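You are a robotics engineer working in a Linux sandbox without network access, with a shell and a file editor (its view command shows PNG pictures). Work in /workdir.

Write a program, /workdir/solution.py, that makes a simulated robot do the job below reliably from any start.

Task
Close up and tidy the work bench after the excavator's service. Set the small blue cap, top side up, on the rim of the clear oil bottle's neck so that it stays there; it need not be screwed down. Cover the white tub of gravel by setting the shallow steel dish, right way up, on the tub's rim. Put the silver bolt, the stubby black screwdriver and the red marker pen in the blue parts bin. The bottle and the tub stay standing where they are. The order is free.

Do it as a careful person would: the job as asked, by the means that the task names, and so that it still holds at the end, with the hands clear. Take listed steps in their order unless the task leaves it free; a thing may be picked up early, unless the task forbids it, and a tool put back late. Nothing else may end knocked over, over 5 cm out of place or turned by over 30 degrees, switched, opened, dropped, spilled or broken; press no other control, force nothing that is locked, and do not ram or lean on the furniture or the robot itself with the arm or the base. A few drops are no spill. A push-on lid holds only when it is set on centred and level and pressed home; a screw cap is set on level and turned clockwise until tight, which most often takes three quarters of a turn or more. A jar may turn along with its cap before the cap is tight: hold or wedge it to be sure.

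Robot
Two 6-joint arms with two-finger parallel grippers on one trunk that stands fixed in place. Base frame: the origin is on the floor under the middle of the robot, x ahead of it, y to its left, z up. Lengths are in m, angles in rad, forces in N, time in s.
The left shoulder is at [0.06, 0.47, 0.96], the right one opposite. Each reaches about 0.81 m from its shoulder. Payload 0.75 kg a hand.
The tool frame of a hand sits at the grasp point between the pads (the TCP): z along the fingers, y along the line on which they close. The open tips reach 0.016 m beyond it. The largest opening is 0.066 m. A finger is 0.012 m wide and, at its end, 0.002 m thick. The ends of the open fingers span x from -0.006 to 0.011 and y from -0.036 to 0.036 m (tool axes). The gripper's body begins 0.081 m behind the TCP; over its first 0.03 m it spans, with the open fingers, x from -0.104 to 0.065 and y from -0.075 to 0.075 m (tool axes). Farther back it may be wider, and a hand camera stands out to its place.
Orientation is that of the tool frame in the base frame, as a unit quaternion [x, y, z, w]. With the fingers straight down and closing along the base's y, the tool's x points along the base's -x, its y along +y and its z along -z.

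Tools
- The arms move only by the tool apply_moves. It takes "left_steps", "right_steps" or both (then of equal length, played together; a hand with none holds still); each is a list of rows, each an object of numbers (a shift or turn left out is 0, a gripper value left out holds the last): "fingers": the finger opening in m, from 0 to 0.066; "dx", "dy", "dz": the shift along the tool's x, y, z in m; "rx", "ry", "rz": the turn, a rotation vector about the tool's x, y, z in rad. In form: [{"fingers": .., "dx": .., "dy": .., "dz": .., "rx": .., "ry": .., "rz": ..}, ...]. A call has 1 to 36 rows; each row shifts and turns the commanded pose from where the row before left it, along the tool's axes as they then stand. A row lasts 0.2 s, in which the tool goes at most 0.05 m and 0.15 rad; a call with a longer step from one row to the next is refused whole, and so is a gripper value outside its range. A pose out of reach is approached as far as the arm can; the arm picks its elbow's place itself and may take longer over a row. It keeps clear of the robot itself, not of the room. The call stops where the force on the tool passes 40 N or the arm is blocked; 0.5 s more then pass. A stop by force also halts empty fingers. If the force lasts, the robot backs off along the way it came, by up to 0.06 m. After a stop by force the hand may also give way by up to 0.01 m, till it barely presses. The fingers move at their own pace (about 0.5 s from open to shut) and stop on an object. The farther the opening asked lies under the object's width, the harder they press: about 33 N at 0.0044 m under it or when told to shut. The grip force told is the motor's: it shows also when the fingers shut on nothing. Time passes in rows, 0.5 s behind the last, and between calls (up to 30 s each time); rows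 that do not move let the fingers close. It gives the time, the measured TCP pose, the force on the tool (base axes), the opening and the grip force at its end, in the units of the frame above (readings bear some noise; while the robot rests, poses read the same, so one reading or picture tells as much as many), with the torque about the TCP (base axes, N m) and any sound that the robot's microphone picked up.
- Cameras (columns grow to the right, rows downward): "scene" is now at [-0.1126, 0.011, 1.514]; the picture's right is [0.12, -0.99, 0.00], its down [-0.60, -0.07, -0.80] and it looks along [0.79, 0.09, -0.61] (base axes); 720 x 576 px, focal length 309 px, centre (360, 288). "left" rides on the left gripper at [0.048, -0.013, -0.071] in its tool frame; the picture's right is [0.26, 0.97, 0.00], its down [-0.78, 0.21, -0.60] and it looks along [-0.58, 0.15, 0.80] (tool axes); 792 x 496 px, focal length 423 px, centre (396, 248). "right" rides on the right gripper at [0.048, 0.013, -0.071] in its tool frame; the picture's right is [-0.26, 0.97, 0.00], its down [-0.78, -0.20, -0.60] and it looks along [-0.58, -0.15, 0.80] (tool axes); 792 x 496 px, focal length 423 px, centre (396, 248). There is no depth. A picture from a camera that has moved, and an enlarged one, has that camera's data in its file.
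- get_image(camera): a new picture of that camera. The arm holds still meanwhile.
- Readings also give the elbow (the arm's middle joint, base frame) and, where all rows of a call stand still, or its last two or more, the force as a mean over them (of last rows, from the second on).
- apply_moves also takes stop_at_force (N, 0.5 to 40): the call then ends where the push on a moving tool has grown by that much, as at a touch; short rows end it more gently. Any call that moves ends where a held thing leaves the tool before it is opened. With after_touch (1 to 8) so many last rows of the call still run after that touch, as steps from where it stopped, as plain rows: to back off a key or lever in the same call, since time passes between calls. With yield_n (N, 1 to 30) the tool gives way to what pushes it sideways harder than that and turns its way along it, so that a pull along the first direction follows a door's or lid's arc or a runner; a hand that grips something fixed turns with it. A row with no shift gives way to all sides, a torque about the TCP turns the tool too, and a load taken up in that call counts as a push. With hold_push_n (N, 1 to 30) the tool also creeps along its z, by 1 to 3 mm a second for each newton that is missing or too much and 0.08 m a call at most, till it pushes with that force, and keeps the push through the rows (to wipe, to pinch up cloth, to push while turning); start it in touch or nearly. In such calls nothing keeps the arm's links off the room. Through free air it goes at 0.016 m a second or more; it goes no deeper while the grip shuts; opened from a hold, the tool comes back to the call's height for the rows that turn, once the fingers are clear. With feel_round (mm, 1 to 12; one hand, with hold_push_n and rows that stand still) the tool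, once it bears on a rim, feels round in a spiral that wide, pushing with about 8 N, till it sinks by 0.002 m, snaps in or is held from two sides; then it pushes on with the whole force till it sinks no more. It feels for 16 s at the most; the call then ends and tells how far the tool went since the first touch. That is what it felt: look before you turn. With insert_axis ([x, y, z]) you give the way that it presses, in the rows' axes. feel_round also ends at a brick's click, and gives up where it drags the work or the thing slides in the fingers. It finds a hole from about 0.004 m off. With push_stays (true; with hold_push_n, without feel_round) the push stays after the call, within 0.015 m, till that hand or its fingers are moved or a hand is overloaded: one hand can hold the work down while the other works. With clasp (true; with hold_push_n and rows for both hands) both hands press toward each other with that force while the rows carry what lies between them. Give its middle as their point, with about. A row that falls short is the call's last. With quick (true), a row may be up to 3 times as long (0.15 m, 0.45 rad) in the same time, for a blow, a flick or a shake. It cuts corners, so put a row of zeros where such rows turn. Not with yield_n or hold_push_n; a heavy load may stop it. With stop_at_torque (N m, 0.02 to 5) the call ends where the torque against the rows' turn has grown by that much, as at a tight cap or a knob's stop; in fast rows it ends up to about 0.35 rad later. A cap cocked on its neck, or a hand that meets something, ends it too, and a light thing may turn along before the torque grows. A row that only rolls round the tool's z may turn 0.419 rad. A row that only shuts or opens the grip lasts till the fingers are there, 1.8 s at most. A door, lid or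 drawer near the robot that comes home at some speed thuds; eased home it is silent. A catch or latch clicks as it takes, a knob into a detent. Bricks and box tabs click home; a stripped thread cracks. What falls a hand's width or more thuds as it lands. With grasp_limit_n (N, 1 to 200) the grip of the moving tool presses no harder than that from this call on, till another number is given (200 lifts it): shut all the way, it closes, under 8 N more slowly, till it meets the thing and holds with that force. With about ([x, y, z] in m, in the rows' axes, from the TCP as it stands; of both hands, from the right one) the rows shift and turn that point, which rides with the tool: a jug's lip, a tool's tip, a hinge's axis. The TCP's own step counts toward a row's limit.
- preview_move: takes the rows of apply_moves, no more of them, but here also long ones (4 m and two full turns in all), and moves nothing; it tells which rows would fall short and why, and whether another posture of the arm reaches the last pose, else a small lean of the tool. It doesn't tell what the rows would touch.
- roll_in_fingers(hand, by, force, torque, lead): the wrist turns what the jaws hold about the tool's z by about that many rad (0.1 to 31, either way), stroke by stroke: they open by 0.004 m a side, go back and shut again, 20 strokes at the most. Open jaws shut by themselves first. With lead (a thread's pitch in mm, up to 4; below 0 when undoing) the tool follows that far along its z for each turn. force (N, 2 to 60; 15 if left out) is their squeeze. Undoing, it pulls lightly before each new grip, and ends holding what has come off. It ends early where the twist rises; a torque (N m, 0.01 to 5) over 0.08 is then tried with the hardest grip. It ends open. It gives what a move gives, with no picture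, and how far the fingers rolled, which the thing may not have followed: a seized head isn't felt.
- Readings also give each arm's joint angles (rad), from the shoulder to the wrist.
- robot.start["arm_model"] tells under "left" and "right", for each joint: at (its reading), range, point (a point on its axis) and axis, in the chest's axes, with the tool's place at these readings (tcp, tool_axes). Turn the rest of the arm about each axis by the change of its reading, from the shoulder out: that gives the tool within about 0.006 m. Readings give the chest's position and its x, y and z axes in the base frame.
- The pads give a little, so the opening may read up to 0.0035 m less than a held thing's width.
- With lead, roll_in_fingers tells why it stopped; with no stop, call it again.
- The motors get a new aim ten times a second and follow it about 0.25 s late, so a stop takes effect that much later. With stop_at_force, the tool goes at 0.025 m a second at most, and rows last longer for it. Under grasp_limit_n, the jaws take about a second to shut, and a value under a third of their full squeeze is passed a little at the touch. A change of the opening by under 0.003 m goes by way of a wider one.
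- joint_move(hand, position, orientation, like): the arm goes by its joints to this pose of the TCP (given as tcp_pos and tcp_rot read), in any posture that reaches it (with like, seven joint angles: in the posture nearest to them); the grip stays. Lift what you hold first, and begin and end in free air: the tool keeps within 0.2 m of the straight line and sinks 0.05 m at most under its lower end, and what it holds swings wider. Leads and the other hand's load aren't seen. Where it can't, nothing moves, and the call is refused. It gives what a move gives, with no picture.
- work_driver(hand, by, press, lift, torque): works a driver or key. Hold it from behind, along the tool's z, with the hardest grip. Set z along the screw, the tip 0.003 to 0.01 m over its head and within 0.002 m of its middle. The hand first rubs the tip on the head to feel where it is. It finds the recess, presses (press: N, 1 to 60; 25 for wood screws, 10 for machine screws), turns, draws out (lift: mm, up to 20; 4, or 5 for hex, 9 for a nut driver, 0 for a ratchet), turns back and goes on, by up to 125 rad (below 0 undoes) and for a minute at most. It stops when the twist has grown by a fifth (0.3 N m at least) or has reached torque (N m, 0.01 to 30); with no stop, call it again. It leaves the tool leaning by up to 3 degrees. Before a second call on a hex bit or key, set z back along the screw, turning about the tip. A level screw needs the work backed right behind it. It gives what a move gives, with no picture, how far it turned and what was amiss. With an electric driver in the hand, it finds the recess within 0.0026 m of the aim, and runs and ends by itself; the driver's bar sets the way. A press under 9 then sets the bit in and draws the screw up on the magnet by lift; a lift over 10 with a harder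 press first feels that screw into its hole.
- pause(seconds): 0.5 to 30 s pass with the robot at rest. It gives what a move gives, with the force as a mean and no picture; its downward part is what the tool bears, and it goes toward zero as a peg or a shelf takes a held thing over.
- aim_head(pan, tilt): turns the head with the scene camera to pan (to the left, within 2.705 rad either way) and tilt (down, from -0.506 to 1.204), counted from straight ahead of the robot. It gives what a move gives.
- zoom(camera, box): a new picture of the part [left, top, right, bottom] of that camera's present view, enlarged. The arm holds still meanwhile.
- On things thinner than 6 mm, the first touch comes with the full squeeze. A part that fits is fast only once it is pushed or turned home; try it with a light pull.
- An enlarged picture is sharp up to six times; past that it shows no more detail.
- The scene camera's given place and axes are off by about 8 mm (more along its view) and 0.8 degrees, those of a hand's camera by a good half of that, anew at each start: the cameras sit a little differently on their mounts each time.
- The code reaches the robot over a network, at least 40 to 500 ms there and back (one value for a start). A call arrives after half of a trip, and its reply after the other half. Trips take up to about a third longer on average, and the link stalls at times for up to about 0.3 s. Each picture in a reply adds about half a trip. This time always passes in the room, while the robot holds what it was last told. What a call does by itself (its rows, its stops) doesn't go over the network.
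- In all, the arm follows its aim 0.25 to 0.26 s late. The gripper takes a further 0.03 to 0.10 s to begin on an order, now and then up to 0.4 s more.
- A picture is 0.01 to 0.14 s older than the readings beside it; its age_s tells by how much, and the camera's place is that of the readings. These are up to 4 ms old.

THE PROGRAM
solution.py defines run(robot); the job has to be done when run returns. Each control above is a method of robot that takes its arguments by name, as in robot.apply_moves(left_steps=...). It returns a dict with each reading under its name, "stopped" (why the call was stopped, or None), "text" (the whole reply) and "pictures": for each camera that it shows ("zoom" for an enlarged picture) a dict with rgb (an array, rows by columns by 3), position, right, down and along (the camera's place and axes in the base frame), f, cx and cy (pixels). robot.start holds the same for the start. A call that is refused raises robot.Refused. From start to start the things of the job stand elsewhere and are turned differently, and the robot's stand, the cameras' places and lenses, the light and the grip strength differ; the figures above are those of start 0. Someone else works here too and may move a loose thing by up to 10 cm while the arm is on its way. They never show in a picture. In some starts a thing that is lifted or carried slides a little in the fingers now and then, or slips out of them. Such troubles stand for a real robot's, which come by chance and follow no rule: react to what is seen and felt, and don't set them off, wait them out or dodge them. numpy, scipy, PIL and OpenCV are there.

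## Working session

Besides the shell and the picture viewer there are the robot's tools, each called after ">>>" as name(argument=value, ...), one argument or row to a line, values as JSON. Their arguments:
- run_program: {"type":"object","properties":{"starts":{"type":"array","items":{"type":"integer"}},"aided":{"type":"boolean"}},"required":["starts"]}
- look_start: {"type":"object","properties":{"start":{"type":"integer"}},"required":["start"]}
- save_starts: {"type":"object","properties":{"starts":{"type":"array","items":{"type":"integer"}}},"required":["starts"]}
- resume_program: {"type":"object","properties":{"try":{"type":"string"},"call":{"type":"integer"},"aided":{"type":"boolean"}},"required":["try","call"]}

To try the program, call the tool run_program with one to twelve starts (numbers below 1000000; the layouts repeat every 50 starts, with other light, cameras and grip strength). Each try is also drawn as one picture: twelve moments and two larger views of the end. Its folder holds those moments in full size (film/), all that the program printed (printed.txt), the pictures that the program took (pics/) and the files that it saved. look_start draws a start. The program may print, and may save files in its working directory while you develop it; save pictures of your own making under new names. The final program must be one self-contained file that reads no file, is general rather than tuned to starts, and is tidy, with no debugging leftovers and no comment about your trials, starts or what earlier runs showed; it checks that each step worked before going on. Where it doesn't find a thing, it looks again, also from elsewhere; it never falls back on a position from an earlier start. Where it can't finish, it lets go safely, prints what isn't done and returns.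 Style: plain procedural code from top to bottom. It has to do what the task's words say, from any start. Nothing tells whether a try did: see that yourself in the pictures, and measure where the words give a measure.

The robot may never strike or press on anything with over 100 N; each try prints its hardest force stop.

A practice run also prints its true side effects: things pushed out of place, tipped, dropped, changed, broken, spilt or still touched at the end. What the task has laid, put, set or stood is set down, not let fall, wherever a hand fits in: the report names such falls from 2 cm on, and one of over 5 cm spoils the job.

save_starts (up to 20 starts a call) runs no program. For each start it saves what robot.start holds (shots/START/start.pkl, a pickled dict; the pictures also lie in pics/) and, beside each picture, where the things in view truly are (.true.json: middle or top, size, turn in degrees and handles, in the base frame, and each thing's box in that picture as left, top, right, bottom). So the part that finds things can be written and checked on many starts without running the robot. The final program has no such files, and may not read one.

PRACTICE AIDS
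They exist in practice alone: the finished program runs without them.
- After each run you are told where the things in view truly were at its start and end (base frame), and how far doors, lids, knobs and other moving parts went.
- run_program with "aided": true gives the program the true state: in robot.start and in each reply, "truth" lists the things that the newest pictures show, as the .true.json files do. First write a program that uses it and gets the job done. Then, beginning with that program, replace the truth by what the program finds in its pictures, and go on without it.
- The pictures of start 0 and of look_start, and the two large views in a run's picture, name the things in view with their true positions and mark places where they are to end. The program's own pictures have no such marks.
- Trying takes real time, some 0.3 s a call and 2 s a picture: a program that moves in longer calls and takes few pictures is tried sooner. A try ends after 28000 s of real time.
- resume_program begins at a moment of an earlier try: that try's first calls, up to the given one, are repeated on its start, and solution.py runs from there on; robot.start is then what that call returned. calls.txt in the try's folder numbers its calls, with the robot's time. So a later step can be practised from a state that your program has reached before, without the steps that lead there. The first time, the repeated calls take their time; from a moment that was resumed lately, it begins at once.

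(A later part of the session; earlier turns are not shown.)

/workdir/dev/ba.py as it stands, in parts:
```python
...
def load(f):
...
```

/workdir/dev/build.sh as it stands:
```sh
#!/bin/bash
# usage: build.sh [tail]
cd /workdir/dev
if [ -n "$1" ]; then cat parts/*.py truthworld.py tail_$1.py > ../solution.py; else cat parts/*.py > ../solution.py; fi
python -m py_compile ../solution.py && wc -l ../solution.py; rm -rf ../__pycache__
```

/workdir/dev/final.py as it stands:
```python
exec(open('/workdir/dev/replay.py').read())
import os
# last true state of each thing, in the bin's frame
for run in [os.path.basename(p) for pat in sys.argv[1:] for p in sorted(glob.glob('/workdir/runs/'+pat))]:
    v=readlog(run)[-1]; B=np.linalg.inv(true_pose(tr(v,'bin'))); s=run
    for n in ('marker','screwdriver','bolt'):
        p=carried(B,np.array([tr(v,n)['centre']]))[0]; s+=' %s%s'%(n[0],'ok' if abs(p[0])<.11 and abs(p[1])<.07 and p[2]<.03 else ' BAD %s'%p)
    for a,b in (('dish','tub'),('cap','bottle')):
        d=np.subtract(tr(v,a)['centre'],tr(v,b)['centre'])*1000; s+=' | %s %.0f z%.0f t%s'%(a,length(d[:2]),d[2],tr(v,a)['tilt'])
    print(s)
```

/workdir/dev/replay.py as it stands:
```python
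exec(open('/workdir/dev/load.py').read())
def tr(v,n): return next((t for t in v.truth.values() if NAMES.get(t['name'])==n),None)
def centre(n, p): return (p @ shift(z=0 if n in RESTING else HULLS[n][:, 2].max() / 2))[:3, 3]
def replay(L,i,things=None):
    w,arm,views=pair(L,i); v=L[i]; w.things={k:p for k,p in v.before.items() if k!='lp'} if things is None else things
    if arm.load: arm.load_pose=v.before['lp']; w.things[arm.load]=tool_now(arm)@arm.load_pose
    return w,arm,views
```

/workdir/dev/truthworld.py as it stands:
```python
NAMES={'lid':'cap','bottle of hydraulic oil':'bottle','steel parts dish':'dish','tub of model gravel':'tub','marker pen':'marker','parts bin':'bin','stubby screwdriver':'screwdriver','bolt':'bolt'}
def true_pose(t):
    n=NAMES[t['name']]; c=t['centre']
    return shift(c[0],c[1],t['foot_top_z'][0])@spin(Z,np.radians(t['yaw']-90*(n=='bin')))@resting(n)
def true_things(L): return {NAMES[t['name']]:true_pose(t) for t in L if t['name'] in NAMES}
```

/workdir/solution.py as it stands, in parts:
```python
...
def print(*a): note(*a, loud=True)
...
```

>>> run_program(
  starts=[392,442,492,395,360,368,358,381,353,355,363,387],
  aided=true,
)

```text
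start 392: the program ran to its end; ended at 493 s after 272 calls; force stops 0; side effects: none; picture: runs/053_start392/film.png
truly, at the start (base frame, m): lid middle [0.44, -0.5, 0.908], turned -90.0 degrees; bottle of hydraulic oil middle [0.476, -0.344, 0.994], turned -166.0 degrees; steel parts dish middle [0.502, -0.035, 0.921], turned -94.0 degrees; tub of model gravel middle [0.331, -0.261, 0.943], turned -47.0 degrees; marker pen middle [0.287, 0.399, 0.909], turned -121.0 degrees; parts bin middle [0.351, 0.171, 0.962], turned -86.0 degrees; stubby screwdriver middle [0.307, -0.054, 0.916], turned 146.0 degrees; bolt middle [0.335, -0.138, 0.909], turned 155.0 degrees; kitchen scale tare button middle [0.534, 0.355, 0.919], slid to -0.0 (shut 0.0, open 0.002); kitchen scale middle [0.62, 0.41, 0.909], turned -90.0 degrees
truly, at the end (base frame, m): lid middle [0.476, -0.344, 1.086], turned -137.0 degrees; bottle of hydraulic oil middle [0.476, -0.344, 0.994], turned -166.0 degrees; steel parts dish middle [0.333, -0.263, 0.996], turned -146.0 degrees; tub of model gravel middle [0.331, -0.261, 0.943], turned -47.0 degrees; marker pen middle [0.357, 0.172, 0.913], turned 117.0 degrees; parts bin middle [0.351, 0.171, 0.962], turned -86.0 degrees; stubby screwdriver middle [0.285, 0.159, 0.913], turned -94.0 degrees; bolt middle [0.327, 0.141, 0.913], turned 97.0 degrees; kitchen scale tare button middle [0.534, 0.355, 0.919], slid to -0.0 (shut 0.0, open 0.002); right bench drawer middle [0.418, -0.37, 0.789], slid to 0.0 (shut 0.0, open 0.34); kitchen scale middle [0.62, 0.41, 0.909], turned -90.0 degrees
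truly, parts that move: kitchen scale tare button slides from 0 (shut) to 2 (open) mm: -0 at the start, -0 to -0 on the way, -0 at the end; right bench drawer slides from 0 (shut) to 340 (open) mm: 0 at the start, 0 to 0 on the way, 0 at the end; left bench drawer slides from 0 (shut) to 340 (open) mm: 0 at the start, 0 to 0 on the way, 0 at the end; charger start key slides from 0 (shut) to 2 (open) mm: -0 at the start, -0 to -0 on the way, -0 at the end; oil flow dial turns from -120 (shut) to 120 (open) degrees: 0 at the start, 0 to 0 on the way, 0 at the end; right stick turns from 0 (shut) to 25 (open) degrees: 0 at the start, 0 to 0 on the way, 0 at the end; right stick sideways turns from 0 (shut) to 25 (open) degrees: -0 at the start, -0 to -0 on the way, -0 at the end; transmitter power switch slides from -12 (shut) to 0 (open) mm: -0 at the start, -0 to -0 on the way, -0 at the end
[85 t=155 c=20] Setback: the left arm was stopped: stopped in row 16 (left hand): the held thing left the tool; the commanded pose is now the measured one.
[272 t=491 c=55] end: real 792 views 114

start 442: the program ran to its end; ended at 417 s after 222 calls; force stops 0; side effects: none; picture: runs/053_start442/film.png
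truly, at the start (base frame, m): lid middle [0.44, -0.5, 0.908], turned -90.0 degrees; bottle of hydraulic oil middle [0.476, -0.344, 0.994], turned -166.0 degrees; steel parts dish middle [0.502, -0.035, 0.921], turned -94.0 degrees; tub of model gravel middle [0.331, -0.261, 0.943], turned -47.0 degrees; marker pen middle [0.287, 0.399, 0.909], turned -121.0 degrees; parts bin middle [0.351, 0.171, 0.962], turned -86.0 degrees; stubby screwdriver middle [0.307, -0.054, 0.916], turned 146.0 degrees; bolt middle [0.335, -0.138, 0.909], turned 155.0 degrees; kitchen scale tare button middle [0.534, 0.355, 0.919], slid to -0.0 (shut 0.0, open 0.002); kitchen scale middle [0.62, 0.41, 0.909], turned -90.0 degrees
truly, at the end (base frame, m): lid middle [0.476, -0.344, 1.086], turned 91.0 degrees; bottle of hydraulic oil middle [0.476, -0.344, 0.994], turned -166.0 degrees; steel parts dish middle [0.334, -0.262, 0.996], turned -97.0 degrees; tub of model gravel middle [0.331, -0.261, 0.943], turned -47.0 degrees; marker pen middle [0.364, 0.174, 0.913], turned 69.0 degrees; parts bin middle [0.351, 0.171, 0.962], turned -86.0 degrees; stubby screwdriver middle [0.314, 0.179, 0.92], turned -90.0 degrees; bolt middle [0.401, 0.148, 0.912], turned 105.0 degrees; right bench drawer middle [0.418, -0.37, 0.789], slid to 0.0 (shut 0.0, open 0.34); kitchen scale middle [0.62, 0.41, 0.909], turned -90.0 degrees
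truly, parts that move: kitchen scale tare button slides from 0 (shut) to 2 (open) mm: -0 at the start, -0 to -0 on the way, -0 at the end; right bench drawer slides from 0 (shut) to 340 (open) mm: 0 at the start, 0 to 0 on the way, 0 at the end; left bench drawer slides from 0 (shut) to 340 (open) mm: 0 at the start, 0 to 0 on the way, 0 at the end; charger start key slides from 0 (shut) to 2 (open) mm: -0 at the start, -0 to -0 on the way, -0 at the end; oil flow dial turns from -120 (shut) to 120 (open) degrees: 0 at the start, 0 to 0 on the way, 0 at the end; transmitter power switch slides from -12 (shut) to 0 (open) mm: -0 at the start, -0 to -0 on the way, -0 at the end; right stick turns from 0 (shut) to 25 (open) degrees: 0 at the start, 0 to 0 on the way, 0 at the end; right stick sideways turns from 0 (shut) to 25 (open) degrees: -0 at the start, -0 to -0 on the way, -0 at the end
[222 t=414 c=47] end: real 706 views 96

start 492: the program ran to its end; ended at 375 s after 228 calls; force stops 0; side effects: none; picture: runs/053_start492/film.png
truly, at the start (base frame, m): lid middle [0.44, -0.5, 0.908], turned -90.0 degrees; bottle of hydraulic oil middle [0.476, -0.344, 0.994], turned -166.0 degrees; steel parts dish middle [0.502, -0.035, 0.921], turned -94.0 degrees; tub of model gravel middle [0.331, -0.261, 0.943], turned -47.0 degrees; marker pen middle [0.287, 0.399, 0.909], turned -121.0 degrees; parts bin middle [0.351, 0.171, 0.962], turned -86.0 degrees; stubby screwdriver middle [0.307, -0.054, 0.916], turned 146.0 degrees; bolt middle [0.335, -0.138, 0.909], turned 155.0 degrees; kitchen scale tare button middle [0.534, 0.355, 0.919], slid to -0.0 (shut 0.0, open 0.002); kitchen scale middle [0.62, 0.41, 0.909], turned -90.0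 degrees
truly, at the end (base frame, m): lid middle [0.476, -0.344, 1.086], turned -141.0 degrees; bottle of hydraulic oil middle [0.476, -0.344, 0.994], turned -166.0 degrees; steel parts dish middle [0.332, -0.264, 0.996], turned -137.0 degrees; tub of model gravel middle [0.331, -0.261, 0.943], turned -47.0 degrees; marker pen middle [0.333, 0.169, 0.913], turned -65.0 degrees; parts bin middle [0.356, 0.172, 0.962], turned -86.0 degrees; stubby screwdriver middle [0.39, 0.186, 0.92], turned -84.0 degrees; bolt middle [0.301, 0.141, 0.913], turned 98.0 degrees; right bench drawer middle [0.418, -0.37, 0.789], slid to 0.0 (shut 0.0, open 0.34); kitchen scale middle [0.62, 0.41, 0.909], turned -90.0 degrees
truly, parts that move: kitchen scale tare button slides from 0 (shut) to 2 (open) mm: -0 at the start, -0 to -0 on the way, -0 at the end; right bench drawer slides from 0 (shut) to 340 (open) mm: 0 at the start, 0 to 0 on the way, 0 at the end; left bench drawer slides from 0 (shut) to 340 (open) mm: 0 at the start, 0 to 0 on the way, 0 at the end; charger start key slides from 0 (shut) to 2 (open) mm: -0 at the start, -0 to -0 on the way, -0 at the end; oil flow dial turns from -120 (shut) to 120 (open) degrees: 0 at the start, 0 to 0 on the way, 0 at the end; right stick turns from 0 (shut) to 25 (open) degrees: 0 at the start, 0 to 0 on the way, 0 at the end; right stick sideways turns from 0 (shut) to 25 (open) degrees: -0 at the start, -0 to -0 on the way, -0 at the end; transmitter power switch slides from -12 (shut) to 0 (open) mm: -0 at the start, -0 to -0 on the way, -0 at the end
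[228 t=374 c=54] end: real 709 views 100

start 395: the program ran to its end; ended at 343 s after 213 calls; force stops 0; side effects: none; picture: runs/053_start395/film.png
truly, at the start (base frame, m): lid middle [0.44, -0.3, 0.908], turned -90.0 degrees; bottle of hydraulic oil middle [0.323, -0.221, 0.994], turned 137.0 degrees; steel parts dish middle [0.509, 0.161, 0.921], turned -100.0 degrees; tub of model gravel middle [0.362, -0.078, 0.943], turned -67.0 degrees; marker pen middle [0.304, 0.482, 0.909], turned 166.0 degrees; parts bin middle [0.522, 0.391, 0.962], turned 69.0 degrees; stubby screwdriver middle [0.296, 0.175, 0.916], turned 2.0 degrees; bolt middle [0.31, 0.081, 0.909], turned -91.0 degrees
truly, at the end (base frame, m): lid middle [0.323, -0.221, 1.086], turned -172.0 degrees; bottle of hydraulic oil middle [0.323, -0.221, 0.994], turned 137.0 degrees; steel parts dish middle [0.359, -0.078, 0.996], turned -130.0 degrees; tub of model gravel middle [0.362, -0.078, 0.943], turned -67.0 degrees; marker pen middle [0.529, 0.387, 0.913], turned -98.0 degrees; parts bin middle [0.522, 0.391, 0.962], turned 69.0 degrees; left bench drawer middle [0.418, 0.415, 0.789], slid to 0.0 (shut 0.0, open 0.34); kitchen scale middle [0.62, 0.61, 0.909], turned -90.0 degrees
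truly, parts that move: left bench drawer slides from 0 (shut) to 340 (open) mm: 0 at the start, 0 to 0 on the way, 0 at the end; kitchen scale tare button slides from 0 (shut) to 2 (open) mm: -0 at the start, -0 to -0 on the way, -0 at the end; charger start key slides from 0 (shut) to 2 (open) mm: -0 at the start, -0 to -0 on the way, -0 at the end; right bench drawer slides from 0 (shut) to 340 (open) mm: 0 at the start, 0 to 0 on the way, 0 at the end; oil flow dial turns from -120 (shut) to 120 (open) degrees: 0 at the start, 0 to 0 on the way, 0 at the end; transmitter power switch slides from -12 (shut) to 0 (open) mm: -0 at the start, -0 to -0 on the way, -0 at the end; right stick turns from 0 (shut) to 25 (open) degrees: 0 at the start, 0 to 0 on the way, 0 at the end; right stick sideways turns from 0 (shut) to 25 (open) degrees: -0 at the start, -0 to -0 on the way, -0 at the end
[213 t=342 c=58] end: real 631 views 96

start 360: the program ran to its end; ended at 366 s after 217 calls; force stops 0; side effects: none; picture: runs/053_start360/film.png
truly, at the start (base frame, m): lid middle [0.44, -0.4, 0.908], turned -90.0 degrees; bottle of hydraulic oil middle [0.335, -0.212, 0.994], turned 82.0 degrees; steel parts dish middle [0.525, 0.064, 0.921], turned -8.0 degrees; tub of model gravel middle [0.49, -0.13, 0.943], turned -80.0 degrees; marker pen middle [0.33, 0.498, 0.909], turned 151.0 degrees; parts bin middle [0.538, 0.304, 0.962], turned 89.0 degrees; stubby screwdriver middle [0.351, 0.079, 0.916], turned -160.0 degrees; bolt middle [0.335, -0.051, 0.909], turned -90.0 degrees; kitchen scale tare button middle [0.534, 0.455, 0.919], slid to -0.0 (shut 0.0, open 0.002); kitchen scale middle [0.62, 0.51, 0.909], turned -90.0 degrees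; left bench drawer middle [0.418, 0.315, 0.789], slid to 0.0 (shut 0.0, open 0.34); right bench drawer middle [0.418, -0.27, 0.789], slid to 0.0 (shut 0.0, open 0.34)
truly, at the end (base frame, m): lid middle [0.335, -0.212, 1.086], turned 167.0 degrees; bottle of hydraulic oil middle [0.335, -0.212, 0.994], turned 82.0 degrees; steel parts dish middle [0.489, -0.131, 0.996], turned -65.0 degrees; tub of model gravel middle [0.49, -0.13, 0.943], turned -80.0 degrees; marker pen middle [0.55, 0.306, 0.913], turned -64.0 degrees; parts bin middle [0.538, 0.304, 0.962], turned 89.0 degrees; bolt middle [0.612, 0.279, 0.912], turned -86.0 degrees; kitchen scale middle [0.62, 0.51, 0.909], turned -90.0 degrees; left bench drawer middle [0.418, 0.315, 0.789], slid to 0.0 (shut 0.0, open 0.34); right bench drawer middle [0.418, -0.27, 0.789], slid to 0.0 (shut 0.0, open 0.34)
truly, parts that move: kitchen scale tare button slides from 0 (shut) to 2 (open) mm: -0 at the start, -0 to -0 on the way, -0 at the end; left bench drawer slides from 0 (shut) to 340 (open) mm: 0 at the start, 0 to 0 on the way, 0 at the end; right bench drawer slides from 0 (shut) to 340 (open) mm: 0 at the start, 0 to 0 on the way, 0 at the end; charger start key slides from 0 (shut) to 2 (open) mm: -0 at the start, -0 to -0 on the way, -0 at the end; oil flow dial turns from -120 (shut) to 120 (open) degrees: 0 at the start, 0 to 0 on the way, 0 at the end; transmitter power switch slides from -12 (shut) to 0 (open) mm: -0 at the start, -0 to -0 on the way, -0 at the end; left stick turns from 0 (shut) to 25 (open) degrees: 0 at the start, 0 to 0 on the way, 0 at the end; right stick turns from 0 (shut) to 25 (open) degrees: 0 at the start, 0 to 0 on the way, 0 at the end
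[217 t=365 c=51] end: real 675 views 96

start 368: the program ran to its end; ended at 330 s after 218 calls; force stops 0; side effects: none; picture: runs/053_start368/film.png
truly, at the start (base frame, m): lid middle [0.44, -0.3, 0.908], turned -90.0 degrees; bottle of hydraulic oil middle [0.397, -0.121, 0.994], turned 89.0 degrees; steel parts dish middle [0.543, 0.154, 0.921], turned 6.0 degrees; tub of model gravel middle [0.458, -0.004, 0.943], turned 179.0 degrees; marker pen middle [0.318, 0.573, 0.909], turned -140.0 degrees; parts bin middle [0.457, 0.388, 0.962], turned -103.0 degrees; stubby screwdriver middle [0.312, 0.196, 0.916], turned -78.0 degrees; bolt middle [0.394, 0.117, 0.909], turned 41.0 degrees
truly, at the end (base frame, m): lid middle [0.397, -0.121, 1.086], turned 142.0 degrees; bottle of hydraulic oil middle [0.397, -0.121, 0.994], turned 89.0 degrees; steel parts dish middle [0.46, -0.004, 0.996], turned -41.0 degrees; tub of model gravel middle [0.458, -0.004, 0.943], turned 179.0 degrees; marker pen middle [0.441, 0.392, 0.913], turned -80.0 degrees; parts bin middle [0.457, 0.388, 0.962], turned -103.0 degrees; stubby screwdriver middle [0.489, 0.386, 0.92], turned -101.0 degrees; left bench drawer middle [0.418, 0.415, 0.789], slid to 0.0 (shut 0.0, open 0.34); kitchen scale middle [0.62, 0.61, 0.909], turned -90.0 degrees
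truly, parts that move: left bench drawer slides from 0 (shut) to 340 (open) mm: 0 at the start, 0 to 0 on the way, 0 at the end; kitchen scale tare button slides from 0 (shut) to 2 (open) mm: -0 at the start, -0 to -0 on the way, -0 at the end; right bench drawer slides from 0 (shut) to 340 (open) mm: 0 at the start, 0 to 0 on the way, 0 at the end; oil flow dial turns from -120 (shut) to 120 (open) degrees: 0 at the start, 0 to 0 on the way, 0 at the end; transmitter power switch slides from -12 (shut) to 0 (open) mm: -0 at the start, -0 to -0 on the way, -0 at the end; right stick turns from 0 (shut) to 25 (open) degrees: 0 at the start, 0 to 0 on the way, 0 at the end; right stick sideways turns from 0 (shut) to 25 (open) degrees: -0 at the start, -0 to -0 on the way, -0 at the end; left stick turns from 0 (shut) to 25 (open) degrees: 0 at the start, 0 to 0 on the way, 0 at the end
[218 t=329 c=53] end: real 629 views 97

start 358: the program ran to its end; ended at 544 s after 293 calls; force stops 0; side effects: none; picture: runs/053_start358/film.png
truly, at the start (base frame, m): lid middle [0.49, -0.25, 0.908], turned -90.0 degrees; bottle of hydraulic oil middle [0.461, -0.097, 0.994], turned 78.0 degrees; steel parts dish middle [0.592, 0.199, 0.921], turned -176.0 degrees; tub of model gravel middle [0.544, 0.036, 0.943], turned 82.0 degrees; marker pen middle [0.354, 0.449, 0.909], turned -77.0 degrees; parts bin middle [0.562, 0.404, 0.962], turned 72.0 degrees; stubby screwdriver middle [0.324, 0.227, 0.916], turned 98.0 degrees; bolt middle [0.434, 0.17, 0.909], turned -115.0 degrees
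truly, at the end (base frame, m): lid middle [0.461, -0.097, 1.086], turned -134.0 degrees; bottle of hydraulic oil middle [0.461, -0.097, 0.994], turned 78.0 degrees; steel parts dish middle [0.545, 0.035, 0.996], turned 150.0 degrees; tub of model gravel middle [0.544, 0.036, 0.943], turned 82.0 degrees; parts bin middle [0.562, 0.404, 0.962], turned 72.0 degrees; left bench drawer middle [0.468, 0.465, 0.789], slid to 0.0 (shut 0.0, open 0.34)
truly, parts that move: left bench drawer slides from 0 (shut) to 340 (open) mm: 0 at the start, 0 to 0 on the way, 0 at the end; kitchen scale tare button slides from 0 (shut) to 2 (open) mm: -0 at the start, -0 to -0 on the way, -0 at the end; charger start key slides from 0 (shut) to 2 (open) mm: -0 at the start, -0 to -0 on the way, -0 at the end; oil flow dial turns from -120 (shut) to 120 (open) degrees: 0 at the start, 0 to 0 on the way, 0 at the end; transmitter power switch slides from -12 (shut) to 0 (open) mm: -0 at the start, -0 to -0 on the way, -0 at the end; right stick turns from 0 (shut) to 25 (open) degrees: 0 at the start, 0 to 0 on the way, 0 at the end; right stick sideways turns from 0 (shut) to 25 (open) degrees: -0 at the start, -0 to -0 on the way, -0 at the end; right track lever turns from 0 (shut) to 25 (open) degrees: 0 at the start, 0 to 0 on the way, 0 at the end
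[115 t=219 c=28] Setback: the left arm was stopped: stopped in row 19 (left hand): the held thing left the tool; the commanded pose is now the measured one.
[153 t=299 c=46] Setback: the bolt has to be gripped in another way.
[165 t=324 c=54] Setback: the bolt is not in the fingers.
[293 t=541 c=84] end: real 860 views 122

start 381: the program ran to its end; ended at 448 s after 264 calls; force stops 0; side effects: none; picture: runs/053_start381/film.png
truly, at the start (base frame, m): lid middle [0.49, -0.35, 0.908], turned -90.0 degrees; bottle of hydraulic oil middle [0.412, -0.234, 0.994], turned 1.0 degrees; steel parts dish middle [0.558, 0.11, 0.921], turned -160.0 degrees; tub of model gravel middle [0.491, -0.087, 0.943], turned -73.0 degrees; marker pen middle [0.356, 0.545, 0.909], turned 26.0 degrees; parts bin middle [0.435, 0.365, 0.962], turned 100.0 degrees; stubby screwdriver middle [0.378, 0.166, 0.916], turned 81.0 degrees; bolt middle [0.394, 0.056, 0.909], turned 158.0 degrees
truly, at the end (base frame, m): lid middle [0.412, -0.234, 1.086], turned 67.0 degrees; bottle of hydraulic oil middle [0.412, -0.234, 0.994], turned 1.0 degrees; steel parts dish middle [0.493, -0.086, 0.996], turned 139.0 degrees; tub of model gravel middle [0.491, -0.087, 0.943], turned -73.0 degrees; parts bin middle [0.435, 0.365, 0.962], turned 100.0 degrees; stubby screwdriver middle [0.463, 0.368, 0.92], turned -84.0 degrees; left bench drawer middle [0.468, 0.365, 0.789], slid to 0.0 (shut 0.0, open 0.34)
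truly, parts that move: left bench drawer slides from 0 (shut) to 340 (open) mm: 0 at the start, 0 to 0 on the way, 0 at the end; kitchen scale tare button slides from 0 (shut) to 2 (open) mm: -0 at the start, -0 to -0 on the way, -0 at the end; charger start key slides from 0 (shut) to 2 (open) mm: -0 at the start, -0 to -0 on the way, -0 at the end; right bench drawer slides from 0 (shut) to 340 (open) mm: 0 at the start, 0 to 0 on the way, 0 at the end; oil flow dial turns from -120 (shut) to 120 (open) degrees: 0 at the start, 0 to 0 on the way, 0 at the end; transmitter power switch slides from -12 (shut) to 0 (open) mm: -0 at the start, -0 to -0 on the way, -0 at the end; right stick turns from 0 (shut) to 25 (open) degrees: 0 at the start, 0 to 0 on the way, 0 at the end; right stick sideways turns from 0 (shut) to 25 (open) degrees: -0 at the start, -0 to -0 on the way, -0 at the end
[138 t=244 c=34] Setback: the left arm was stopped: stopped in row 9 (left hand): the held thing left the tool; the commanded pose is now the measured one.
[264 t=446 c=57] end: real 741 views 113

start 353: the program ran to its end; ended at 352 s after 218 calls; force stops 0; side effects: none; picture: runs/053_start353/film.png
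truly, at the start (base frame, m): lid middle [0.44, -0.4, 0.908], turned -90.0 degrees; bottle of hydraulic oil middle [0.532, -0.3, 0.994], turned 35.0 degrees; steel parts dish middle [0.52, 0.06, 0.921], turned -90.0 degrees; tub of model gravel middle [0.493, -0.106, 0.943], turned -25.0 degrees; marker pen middle [0.428, 0.427, 0.909], turned -103.0 degrees; parts bin middle [0.388, 0.248, 0.962], turned 94.0 degrees; stubby screwdriver middle [0.365, 0.046, 0.916], turned 59.0 degrees; bolt middle [0.304, -0.029, 0.909], turned 178.0 degrees; kitchen scale tare button middle [0.534, 0.455, 0.919], slid to -0.0 (shut 0.0, open 0.002); kitchen scale middle [0.62, 0.51, 0.909], turned -90.0 degrees; left bench drawer middle [0.418, 0.315, 0.789], slid to 0.0 (shut 0.0, open 0.34); right bench drawer middle [0.418, -0.27, 0.789], slid to 0.0 (shut 0.0, open 0.34)
truly, at the end (base frame, m): lid middle [0.532, -0.3, 1.086], turned -135.0 degrees; bottle of hydraulic oil middle [0.532, -0.3, 0.994], turned 35.0 degrees; steel parts dish middle [0.496, -0.107, 0.996], turned -78.0 degrees; tub of model gravel middle [0.493, -0.106, 0.943], turned -25.0 degrees; marker pen middle [0.395, 0.248, 0.913], turned 95.0 degrees; parts bin middle [0.388, 0.248, 0.962], turned 94.0 degrees; stubby screwdriver middle [0.438, 0.254, 0.92], turned 98.0 degrees; kitchen scale middle [0.62, 0.51, 0.909], turned -90.0 degrees; left bench drawer middle [0.418, 0.315, 0.789], slid to 0.0 (shut 0.0, open 0.34); right bench drawer middle [0.418, -0.27, 0.789], slid to 0.0 (shut 0.0, open 0.34)
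truly, parts that move: kitchen scale tare button slides from 0 (shut) to 2 (open) mm: -0 at the start, -0 to -0 on the way, -0 at the end; left bench drawer slides from 0 (shut) to 340 (open) mm: 0 at the start, 0 to 0 on the way, 0 at the end; right bench drawer slides from 0 (shut) to 340 (open) mm: 0 at the start, 0 to 0 on the way, 0 at the end; charger start key slides from 0 (shut) to 2 (open) mm: -0 at the start, -0 to -0 on the way, -0 at the end; oil flow dial turns from -120 (shut) to 120 (open) degrees: 0 at the start, 0 to 0 on the way, 0 at the end; transmitter power switch slides from -12 (shut) to 0 (open) mm: -0 at the start, -0 to -0 on the way, -0 at the end; left stick turns from 0 (shut) to 25 (open) degrees: 0 at the start, 0 to 0 on the way, 0 at the end; right stick turns from 0 (shut) to 25 (open) degrees: 0 at the start, 0 to 0 on the way, 0 at the end
[218 t=351 c=50] end: real 593 views 98

start 355: the program ran to its end; ended at 373 s after 219 calls; force stops 0; side effects: none; picture: runs/053_start355/film.png
truly, at the start (base frame, m): lid middle [0.54, -0.45, 0.908], turned -90.0 degrees; bottle of hydraulic oil middle [0.42, -0.379, 0.994], turned 154.0 degrees; steel parts dish middle [0.62, 0.01, 0.921], turned -90.0 degrees; tub of model gravel middle [0.58, -0.171, 0.943], turned -50.0 degrees; marker pen middle [0.416, 0.358, 0.909], turned -174.0 degrees; parts bin middle [0.576, 0.228, 0.962], turned -87.0 degrees; stubby screwdriver middle [0.474, 0.091, 0.916], turned -165.0 degrees; bolt middle [0.467, -0.014, 0.909], turned -100.0 degrees; kitchen scale tare button middle [0.634, 0.405, 0.919], slid to -0.0 (shut 0.0, open 0.002)
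truly, at the end (base frame, m): lid middle [0.42, -0.379, 1.086], turned -54.0 degrees; bottle of hydraulic oil middle [0.42, -0.379, 0.994], turned 154.0 degrees; steel parts dish middle [0.583, -0.173, 0.996], turned -71.0 degrees; tub of model gravel middle [0.58, -0.171, 0.943], turned -50.0 degrees; marker pen middle [0.55, 0.224, 0.913], turned -126.0 degrees; parts bin middle [0.576, 0.228, 0.962], turned -87.0 degrees; stubby screwdriver middle [0.63, 0.223, 0.92], turned 93.0 degrees; bolt middle [0.523, 0.256, 0.913], turned 93.0 degrees
truly, parts that move: kitchen scale tare button slides from 0 (shut) to 2 (open) mm: -0 at the start, -0 to -0 on the way, -0 at the end; left bench drawer slides from 0 (shut) to 340 (open) mm: 0 at the start, 0 to 0 on the way, 0 at the end; charger start key slides from 0 (shut) to 2 (open) mm: -0 at the start, -0 to -0 on the way, -0 at the end; right bench drawer slides from 0 (shut) to 340 (open) mm: 0 at the start, 0 to 0 on the way, 0 at the end; oil flow dial turns from -120 (shut) to 120 (open) degrees: 0 at the start, 0 to 0 on the way, 0 at the end; right stick turns from 0 (shut) to 25 (open) degrees: 0 at the start, 0 to 0 on the way, 0 at the end; right stick sideways turns from 0 (shut) to 25 (open) degrees: -0 at the start, -0 to -0 on the way, -0 at the end; left stick turns from 0 (shut) to 25 (open) degrees: 0 at the start, 0 to 0 on the way, 0 at the end
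[219 t=371 c=53] end: real 638 views 97

start 363: the program ran to its end; ended at 397 s after 229 calls; force stops 0; side effects: none; picture: runs/053_start363/film.png
truly, at the start (base frame, m): lid middle [0.49, -0.4, 0.908], turned -90.0 degrees; bottle of hydraulic oil middle [0.517, -0.156, 0.994], turned -40.0 degrees; steel parts dish middle [0.59, 0.053, 0.921], turned -89.0 degrees; tub of model gravel middle [0.358, -0.128, 0.943], turned 129.0 degrees; marker pen middle [0.521, 0.376, 0.909], turned 21.0 degrees; parts bin middle [0.525, 0.235, 0.962], turned -87.0 degrees; stubby screwdriver middle [0.432, 0.066, 0.916], turned -2.0 degrees; bolt middle [0.341, 0.103, 0.909], turned 98.0 degrees; kitchen scale tare button middle [0.584, 0.455, 0.919], slid to -0.0 (shut 0.0, open 0.002); left bench drawer middle [0.468, 0.315, 0.789], slid to 0.0 (shut 0.0, open 0.34); kitchen scale middle [0.67, 0.51, 0.909], turned -90.0 degrees
truly, at the end (base frame, m): lid middle [0.517, -0.156, 1.086], turned 165.0 degrees; bottle of hydraulic oil middle [0.517, -0.156, 0.994], turned -40.0 degrees; steel parts dish middle [0.36, -0.129, 0.996], turned -132.0 degrees; tub of model gravel middle [0.358, -0.128, 0.943], turned 129.0 degrees; marker pen middle [0.51, 0.236, 0.913], turned 122.0 degrees; parts bin middle [0.525, 0.235, 0.962], turned -87.0 degrees; stubby screwdriver middle [0.558, 0.236, 0.92], turned -84.0 degrees; bolt middle [0.472, 0.21, 0.913], turned -82.0 degrees; kitchen scale tare button middle [0.584, 0.455, 0.919], slid to -0.0 (shut 0.0, open 0.002); left bench drawer middle [0.468, 0.315, 0.789], slid to 0.0 (shut 0.0, open 0.34); kitchen scale middle [0.67, 0.51, 0.909], turned -90.0 degrees
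truly, parts that move: kitchen scale tare button slides from 0 (shut) to 2 (open) mm: -0 at the start, -0 to -0 on the way, -0 at the end; left bench drawer slides from 0 (shut) to 340 (open) mm: 0 at the start, 0 to 0 on the way, 0 at the end; charger start key slides from 0 (shut) to 2 (open) mm: -0 at the start, -0 to -0 on the way, -0 at the end; right bench drawer slides from 0 (shut) to 340 (open) mm: 0 at the start, 0 to 0 on the way, 0 at the end; oil flow dial turns from -120 (shut) to 120 (open) degrees: 0 at the start, 0 to 0 on the way, 0 at the end; right stick turns from 0 (shut) to 25 (open) degrees: 0 at the start, 0 to 0 on the way, 0 at the end; right stick sideways turns from 0 (shut) to 25 (open) degrees: -0 at the start, -0 to -0 on the way, -0 at the end; right track lever turns from 0 (shut) to 25 (open) degrees: 0 at the start, 0 to 0 on the way, 0 at the end
[229 t=396 c=50] end: real 746 views 99

start 387: the program ran to its end; ended at 403 s after 227 calls; force stops 0; side effects: none; picture: runs/053_start387/film.png
truly, at the start (base frame, m): lid middle [0.54, -0.5, 0.908], turned -90.0 degrees; bottle of hydraulic oil middle [0.459, -0.496, 0.994], turned 58.0 degrees; steel parts dish middle [0.62, -0.04, 0.921], turned -90.0 degrees; tub of model gravel middle [0.41, -0.221, 0.943], turned -119.0 degrees; marker pen middle [0.495, 0.35, 0.909], turned 20.0 degrees; parts bin middle [0.517, 0.215, 0.962], turned 96.0 degrees; stubby screwdriver middle [0.506, -0.04, 0.916], turned 88.0 degrees; bolt middle [0.48, 0.034, 0.909], turned 176.0 degrees; kitchen scale tare button middle [0.634, 0.355, 0.919], slid to -0.0 (shut 0.0, open 0.002)
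truly, at the end (base frame, m): lid middle [0.459, -0.496, 1.086], turned -24.0 degrees; bottle of hydraulic oil middle [0.459, -0.496, 0.994], turned 58.0 degrees; steel parts dish middle [0.411, -0.221, 0.996], turned -138.0 degrees; tub of model gravel middle [0.41, -0.221, 0.943], turned -119.0 degrees; marker pen middle [0.557, 0.221, 0.913], turned 124.0 degrees; parts bin middle [0.517, 0.215, 0.962], turned 96.0 degrees; stubby screwdriver middle [0.51, 0.206, 0.92], turned 98.0 degrees; right bench drawer middle [0.518, -0.37, 0.789], slid to 0.0 (shut 0.0, open 0.34)
truly, parts that move: kitchen scale tare button slides from 0 (shut) to 2 (open) mm: -0 at the start, -0 to -0 on the way, -0 at the end; right bench drawer slides from 0 (shut) to 340 (open) mm: 0 at the start, 0 to 0 on the way, 0 at the end; left bench drawer slides from 0 (shut) to 340 (open) mm: 0 at the start, 0 to 0 on the way, 0 at the end; charger start key slides from 0 (shut) to 2 (open) mm: -0 at the start, -0 to -0 on the way, -0 at the end; right stick sideways turns from 0 (shut) to 25 (open) degrees: -0 at the start, -0 to -0 on the way, -0 at the end; oil flow dial turns from -120 (shut) to 120 (open) degrees: 0 at the start, 0 to 0 on the way, 0 at the end; transmitter power switch slides from -12 (shut) to 0 (open) mm: -0 at the start, -0 to -0 on the way, -0 at the end; left stick turns from 0 (shut) to 25 (open) degrees: 0 at the start, 0 to 0 on the way, 0 at the end
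[227 t=401 c=47] end: real 689 views 99
```

```bash
cd /workdir/dev; python final.py '053_*'; grep BEARS ../runs/053_*/notes.txt | cut -c12-120; python - <<'E'
import pickle,glob,re
for d in sorted(glob.glob('/workdir/runs/053_*')):
  M=pickle.load(open(d+'/moves.pkl','rb'))
  for n in [int(x) for x in re.findall(r'\[(\d+) .*BEARS',open(d+'/notes.txt').read())]:
    print(d[-3:],n,[(m['fz'],float(round(m['low']*1000,1)),'F'*m['fingers']) for m in M if n<=m['n']<=n+4])
  print(d[-3:],'max fz',max(m['fz'] for m in M))
E
grep -h -E "bin [-0-9./]+ [-0-9./]+ moved|ALSO bin" ../runs/053_start492/notes.txt | cut -c1-210; ./build.sh; cd ..; awk 'length>120' solution.py; grep -n -i -E "truth|open\(|pickle|debug" solution.py; diff /tmp/solution_049.py solution.py
```

```text
053_start353 mok sok bok | dish 3 z53 t0 | cap 0 z92 t0
053_start355 mok sok bok | dish 4 z53 t0 | cap 0 z92 t0
053_start358 mok sok bok | dish 1 z53 t0 | cap 0 z92 t0
053_start360 mok sok bok | dish 1 z53 t0 | cap 0 z92 t0
053_start363 mok sok bok | dish 2 z53 t0 | cap 0 z92 t0
053_start368 mok sok bok | dish 2 z53 t0 | cap 0 z92 t0
053_start381 mok sok bok | dish 2 z53 t0 | cap 0 z92 t0
053_start387 mok sok bok | dish 1 z53 t0 | cap 0 z92 t0
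053_start392 mok sok bok | dish 3 z53 t0 | cap 0 z92 t0
053_start395 mok sok bok | dish 3 z53 t0 | cap 0 z92 t0
053_start442 mok sok bok | dish 3 z53 t0 | cap 0 z92 t0
053_start492 mok sok bok | dish 3 z53 t0 | cap 0 z92 t0
_start392/notes.txt:[52 t=99 c=12]     BEARS fz 23.70 elbow 2.27 low 904.85 None
_start442/notes.txt:[53 t=108 c=12]     BEARS fz 24.50 elbow 2.18 low 905.06 None
_start492/notes.txt:[51 t=92 c=15]     BEARS fz 19.20 elbow 2.18 low 907.29 None
353 max fz 12.9
355 max fz 13.1
358 max fz 12.7
360 max fz 13.1
363 max fz 13.8
368 max fz 13.0
381 max fz 11.9
387 max fz 19.7
392 52 [(23.7, 904.8, ''), (-0.6, 905.1, ''), (0.8, 905.7, 'F'), (-10.1, 919.8, '')]
392 max fz 23.7
395 max fz 11.8
442 53 [(24.5, 905.1, ''), (0.1, 905.3, ''), (-0.5, 905.7, 'F'), (-10.1, 920.7, '')]
442 max fz 24.5
492 51 [(-3.2, 907.7, ''), (0.1, 907.6, 'F'), (-10.6, 921.6, '')]
492 max fz 19.2
[56 t=97 c=16]   look 21 tcp [295. 412. 946.] gap 15.5  | bin 0.00/0.0 0.38/1.0 moved 1.0mm 0d err [-1.   1.7  0.5] z 962 tilt 0 | marker 0.10/0.4 0.15/0.6 moved 0.8mm 0d err [-0.   3.6 -0.1] z 931 tilt 1 
[59 t=104 c=17]   look 23 tcp [ 329.  180. 1062.] gap 15.5  | bin 0.05/0.2 0.26/0.9 moved 0.0mm 0d err [-1.   1.7  0.5] z 962 tilt 0 | marker 0.09/0.4 0.22/0.9 moved 4.1mm 1d err [0.1 1.1 2.3] z 1050 tilt 12 
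[62 t=111 c=18]   look 25 tcp [326. 185. 927.] gap 15.5  | bin 0.02/0.0 0.17/0.8 moved 0.0mm 0d err [-1.   1.7  0.5] z 962 tilt 0 | marker -0.06/0.4 0.14/0.6 moved 1.0mm 0d err [-1.5  1.6  3. ] z 914 tilt 8 
[86 t=147 c=23]   look 35 tcp [330. -70. 944.] gap 35.2  | bin 0.00/0.0 0.21/0.7 moved 4.0mm 0d err [-2.1  1.5  0.5] z 962 tilt 0 | screwdriver 0.11/0.6 0.15/0.6 moved 0.0mm 0d err [-0.1  0.8 -3.3] z 933 tilt 1
[90 t=158 c=24]   look 37 tcp [ 385.  207. 1067.] gap 35.1  | bin 0.08/0.1 0.28/0.9 moved 0.8mm 0d err [-1.4  1.8  0.5] z 962 tilt 0 | screwdriver 0.14/0.6 0.06/0.6 moved 2.5mm 2d err [-1.   0.3 -1.5] z 1058 ti
[93 t=163 c=25]   look 39 tcp [388. 214. 941.] gap 35.1  | bin 0.04/0.0 0.20/0.8 moved 0.0mm 0d err [-1.4  1.8  0.5] z 962 tilt 0 | screwdriver -0.07/0.6 0.12/0.2 moved 0.7mm 1d err [-1.6  0.5 -1.1] z 929 tilt 
[118 t=200 c=31]   look 49 tcp [ 334. -133.  949.] gap 8.3  | bin 0.00/0.0 0.18/0.8 moved 0.0mm 0d err [-1.4  1.8  0.5] z 962 tilt 0 | bolt 0.06/0.5 0.05/0.0 moved 0.9mm 1d err [-0.2 -0.  -1. ] z 932 tilt 7 
[121 t=208 c=32]   look 51 tcp [ 326.  151. 1068.] gap 8.4  | bin 0.06/0.1 0.30/0.9 moved 0.8mm 0d err [-1.   2.4  0.5] z 962 tilt 0 | bolt 0.07/0.4 0.02/0.9 moved 0.8mm 3d err [ 0.6  1.  -1.5] z 1050 tilt 27 
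[124 t=214 c=33]   look 53 tcp [300. 140. 942.] gap 8.4  | bin 0.02/0.0 0.15/0.7 moved 0.0mm 0d err [-1.   2.4  0.5] z 962 tilt 0 | bolt 0.05/0.4 -0.07/0.5 moved 2.7mm 11d err [ 0.2 -1.7  1.4] z 923 tilt 24 
[127 t=217 c=34]   look 55 tcp [301. 144. 942.] gap 8.4  | bin 0.02/0.0 0.11/0.7 moved 0.0mm 0d err [-1.   2.4  0.5] z 962 tilt 0 | bolt 0.10/0.4 -0.10/0.5 moved 0.5mm 0d err [-0.1 -2.9  1.4] z 924 tilt 19 
1635 ../solution.py
167c167
<                            bench=None, load=None, load_pose=None)
---
>                            upward_force=0.0, bench=None, load=None, load_pose=None)
178c178
<     arm.gap = reply[arm.hand + "_finger_gap"]
---
>     arm.gap, arm.upward_force = reply[arm.hand + "_finger_gap"], reply[arm.hand + "_ft_force"][Z]
247a248,252
> def bears_down(arm):
>     """Whether the hand is held up by more than friction, which reads the higher the straighter the elbow is."""
>     return arm.upward_force > 4 + 16 / max(arm.joints[2], LEAST_BEND)
> 
> 
251a257,259
>         if bears_down(arm):
>             tool = shift(z=max((tool_now(arm) - tool)[Z, 3] + 0.001, 0)) @ tool
>             move_straight(world, arm, tool)
976a985,990
> def is_taken(world, name, pose):
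>     """Whether a thing in this pose would have another one in its midst, as only the bin can."""
>     middles = np.reshape([world.things[other][:3, 3] for other in world.things if other != name], (1, -1, 3))
>     return name != "bin" and clearance(SimpleNamespace(things={name: pose}), middles, (), None)[0] < -0.02
> 
> 
992c1006,1007
<     nearby = [guess for view in views for guess in guesses(world, name, view, resting(name), pose[:2, 3], 0.125)]
---
>     nearby = [guess for view in views for guess in guesses(world, name, view, resting(name), pose[:2, 3], 0.125)
>               if not is_taken(world, name, guess)]
```

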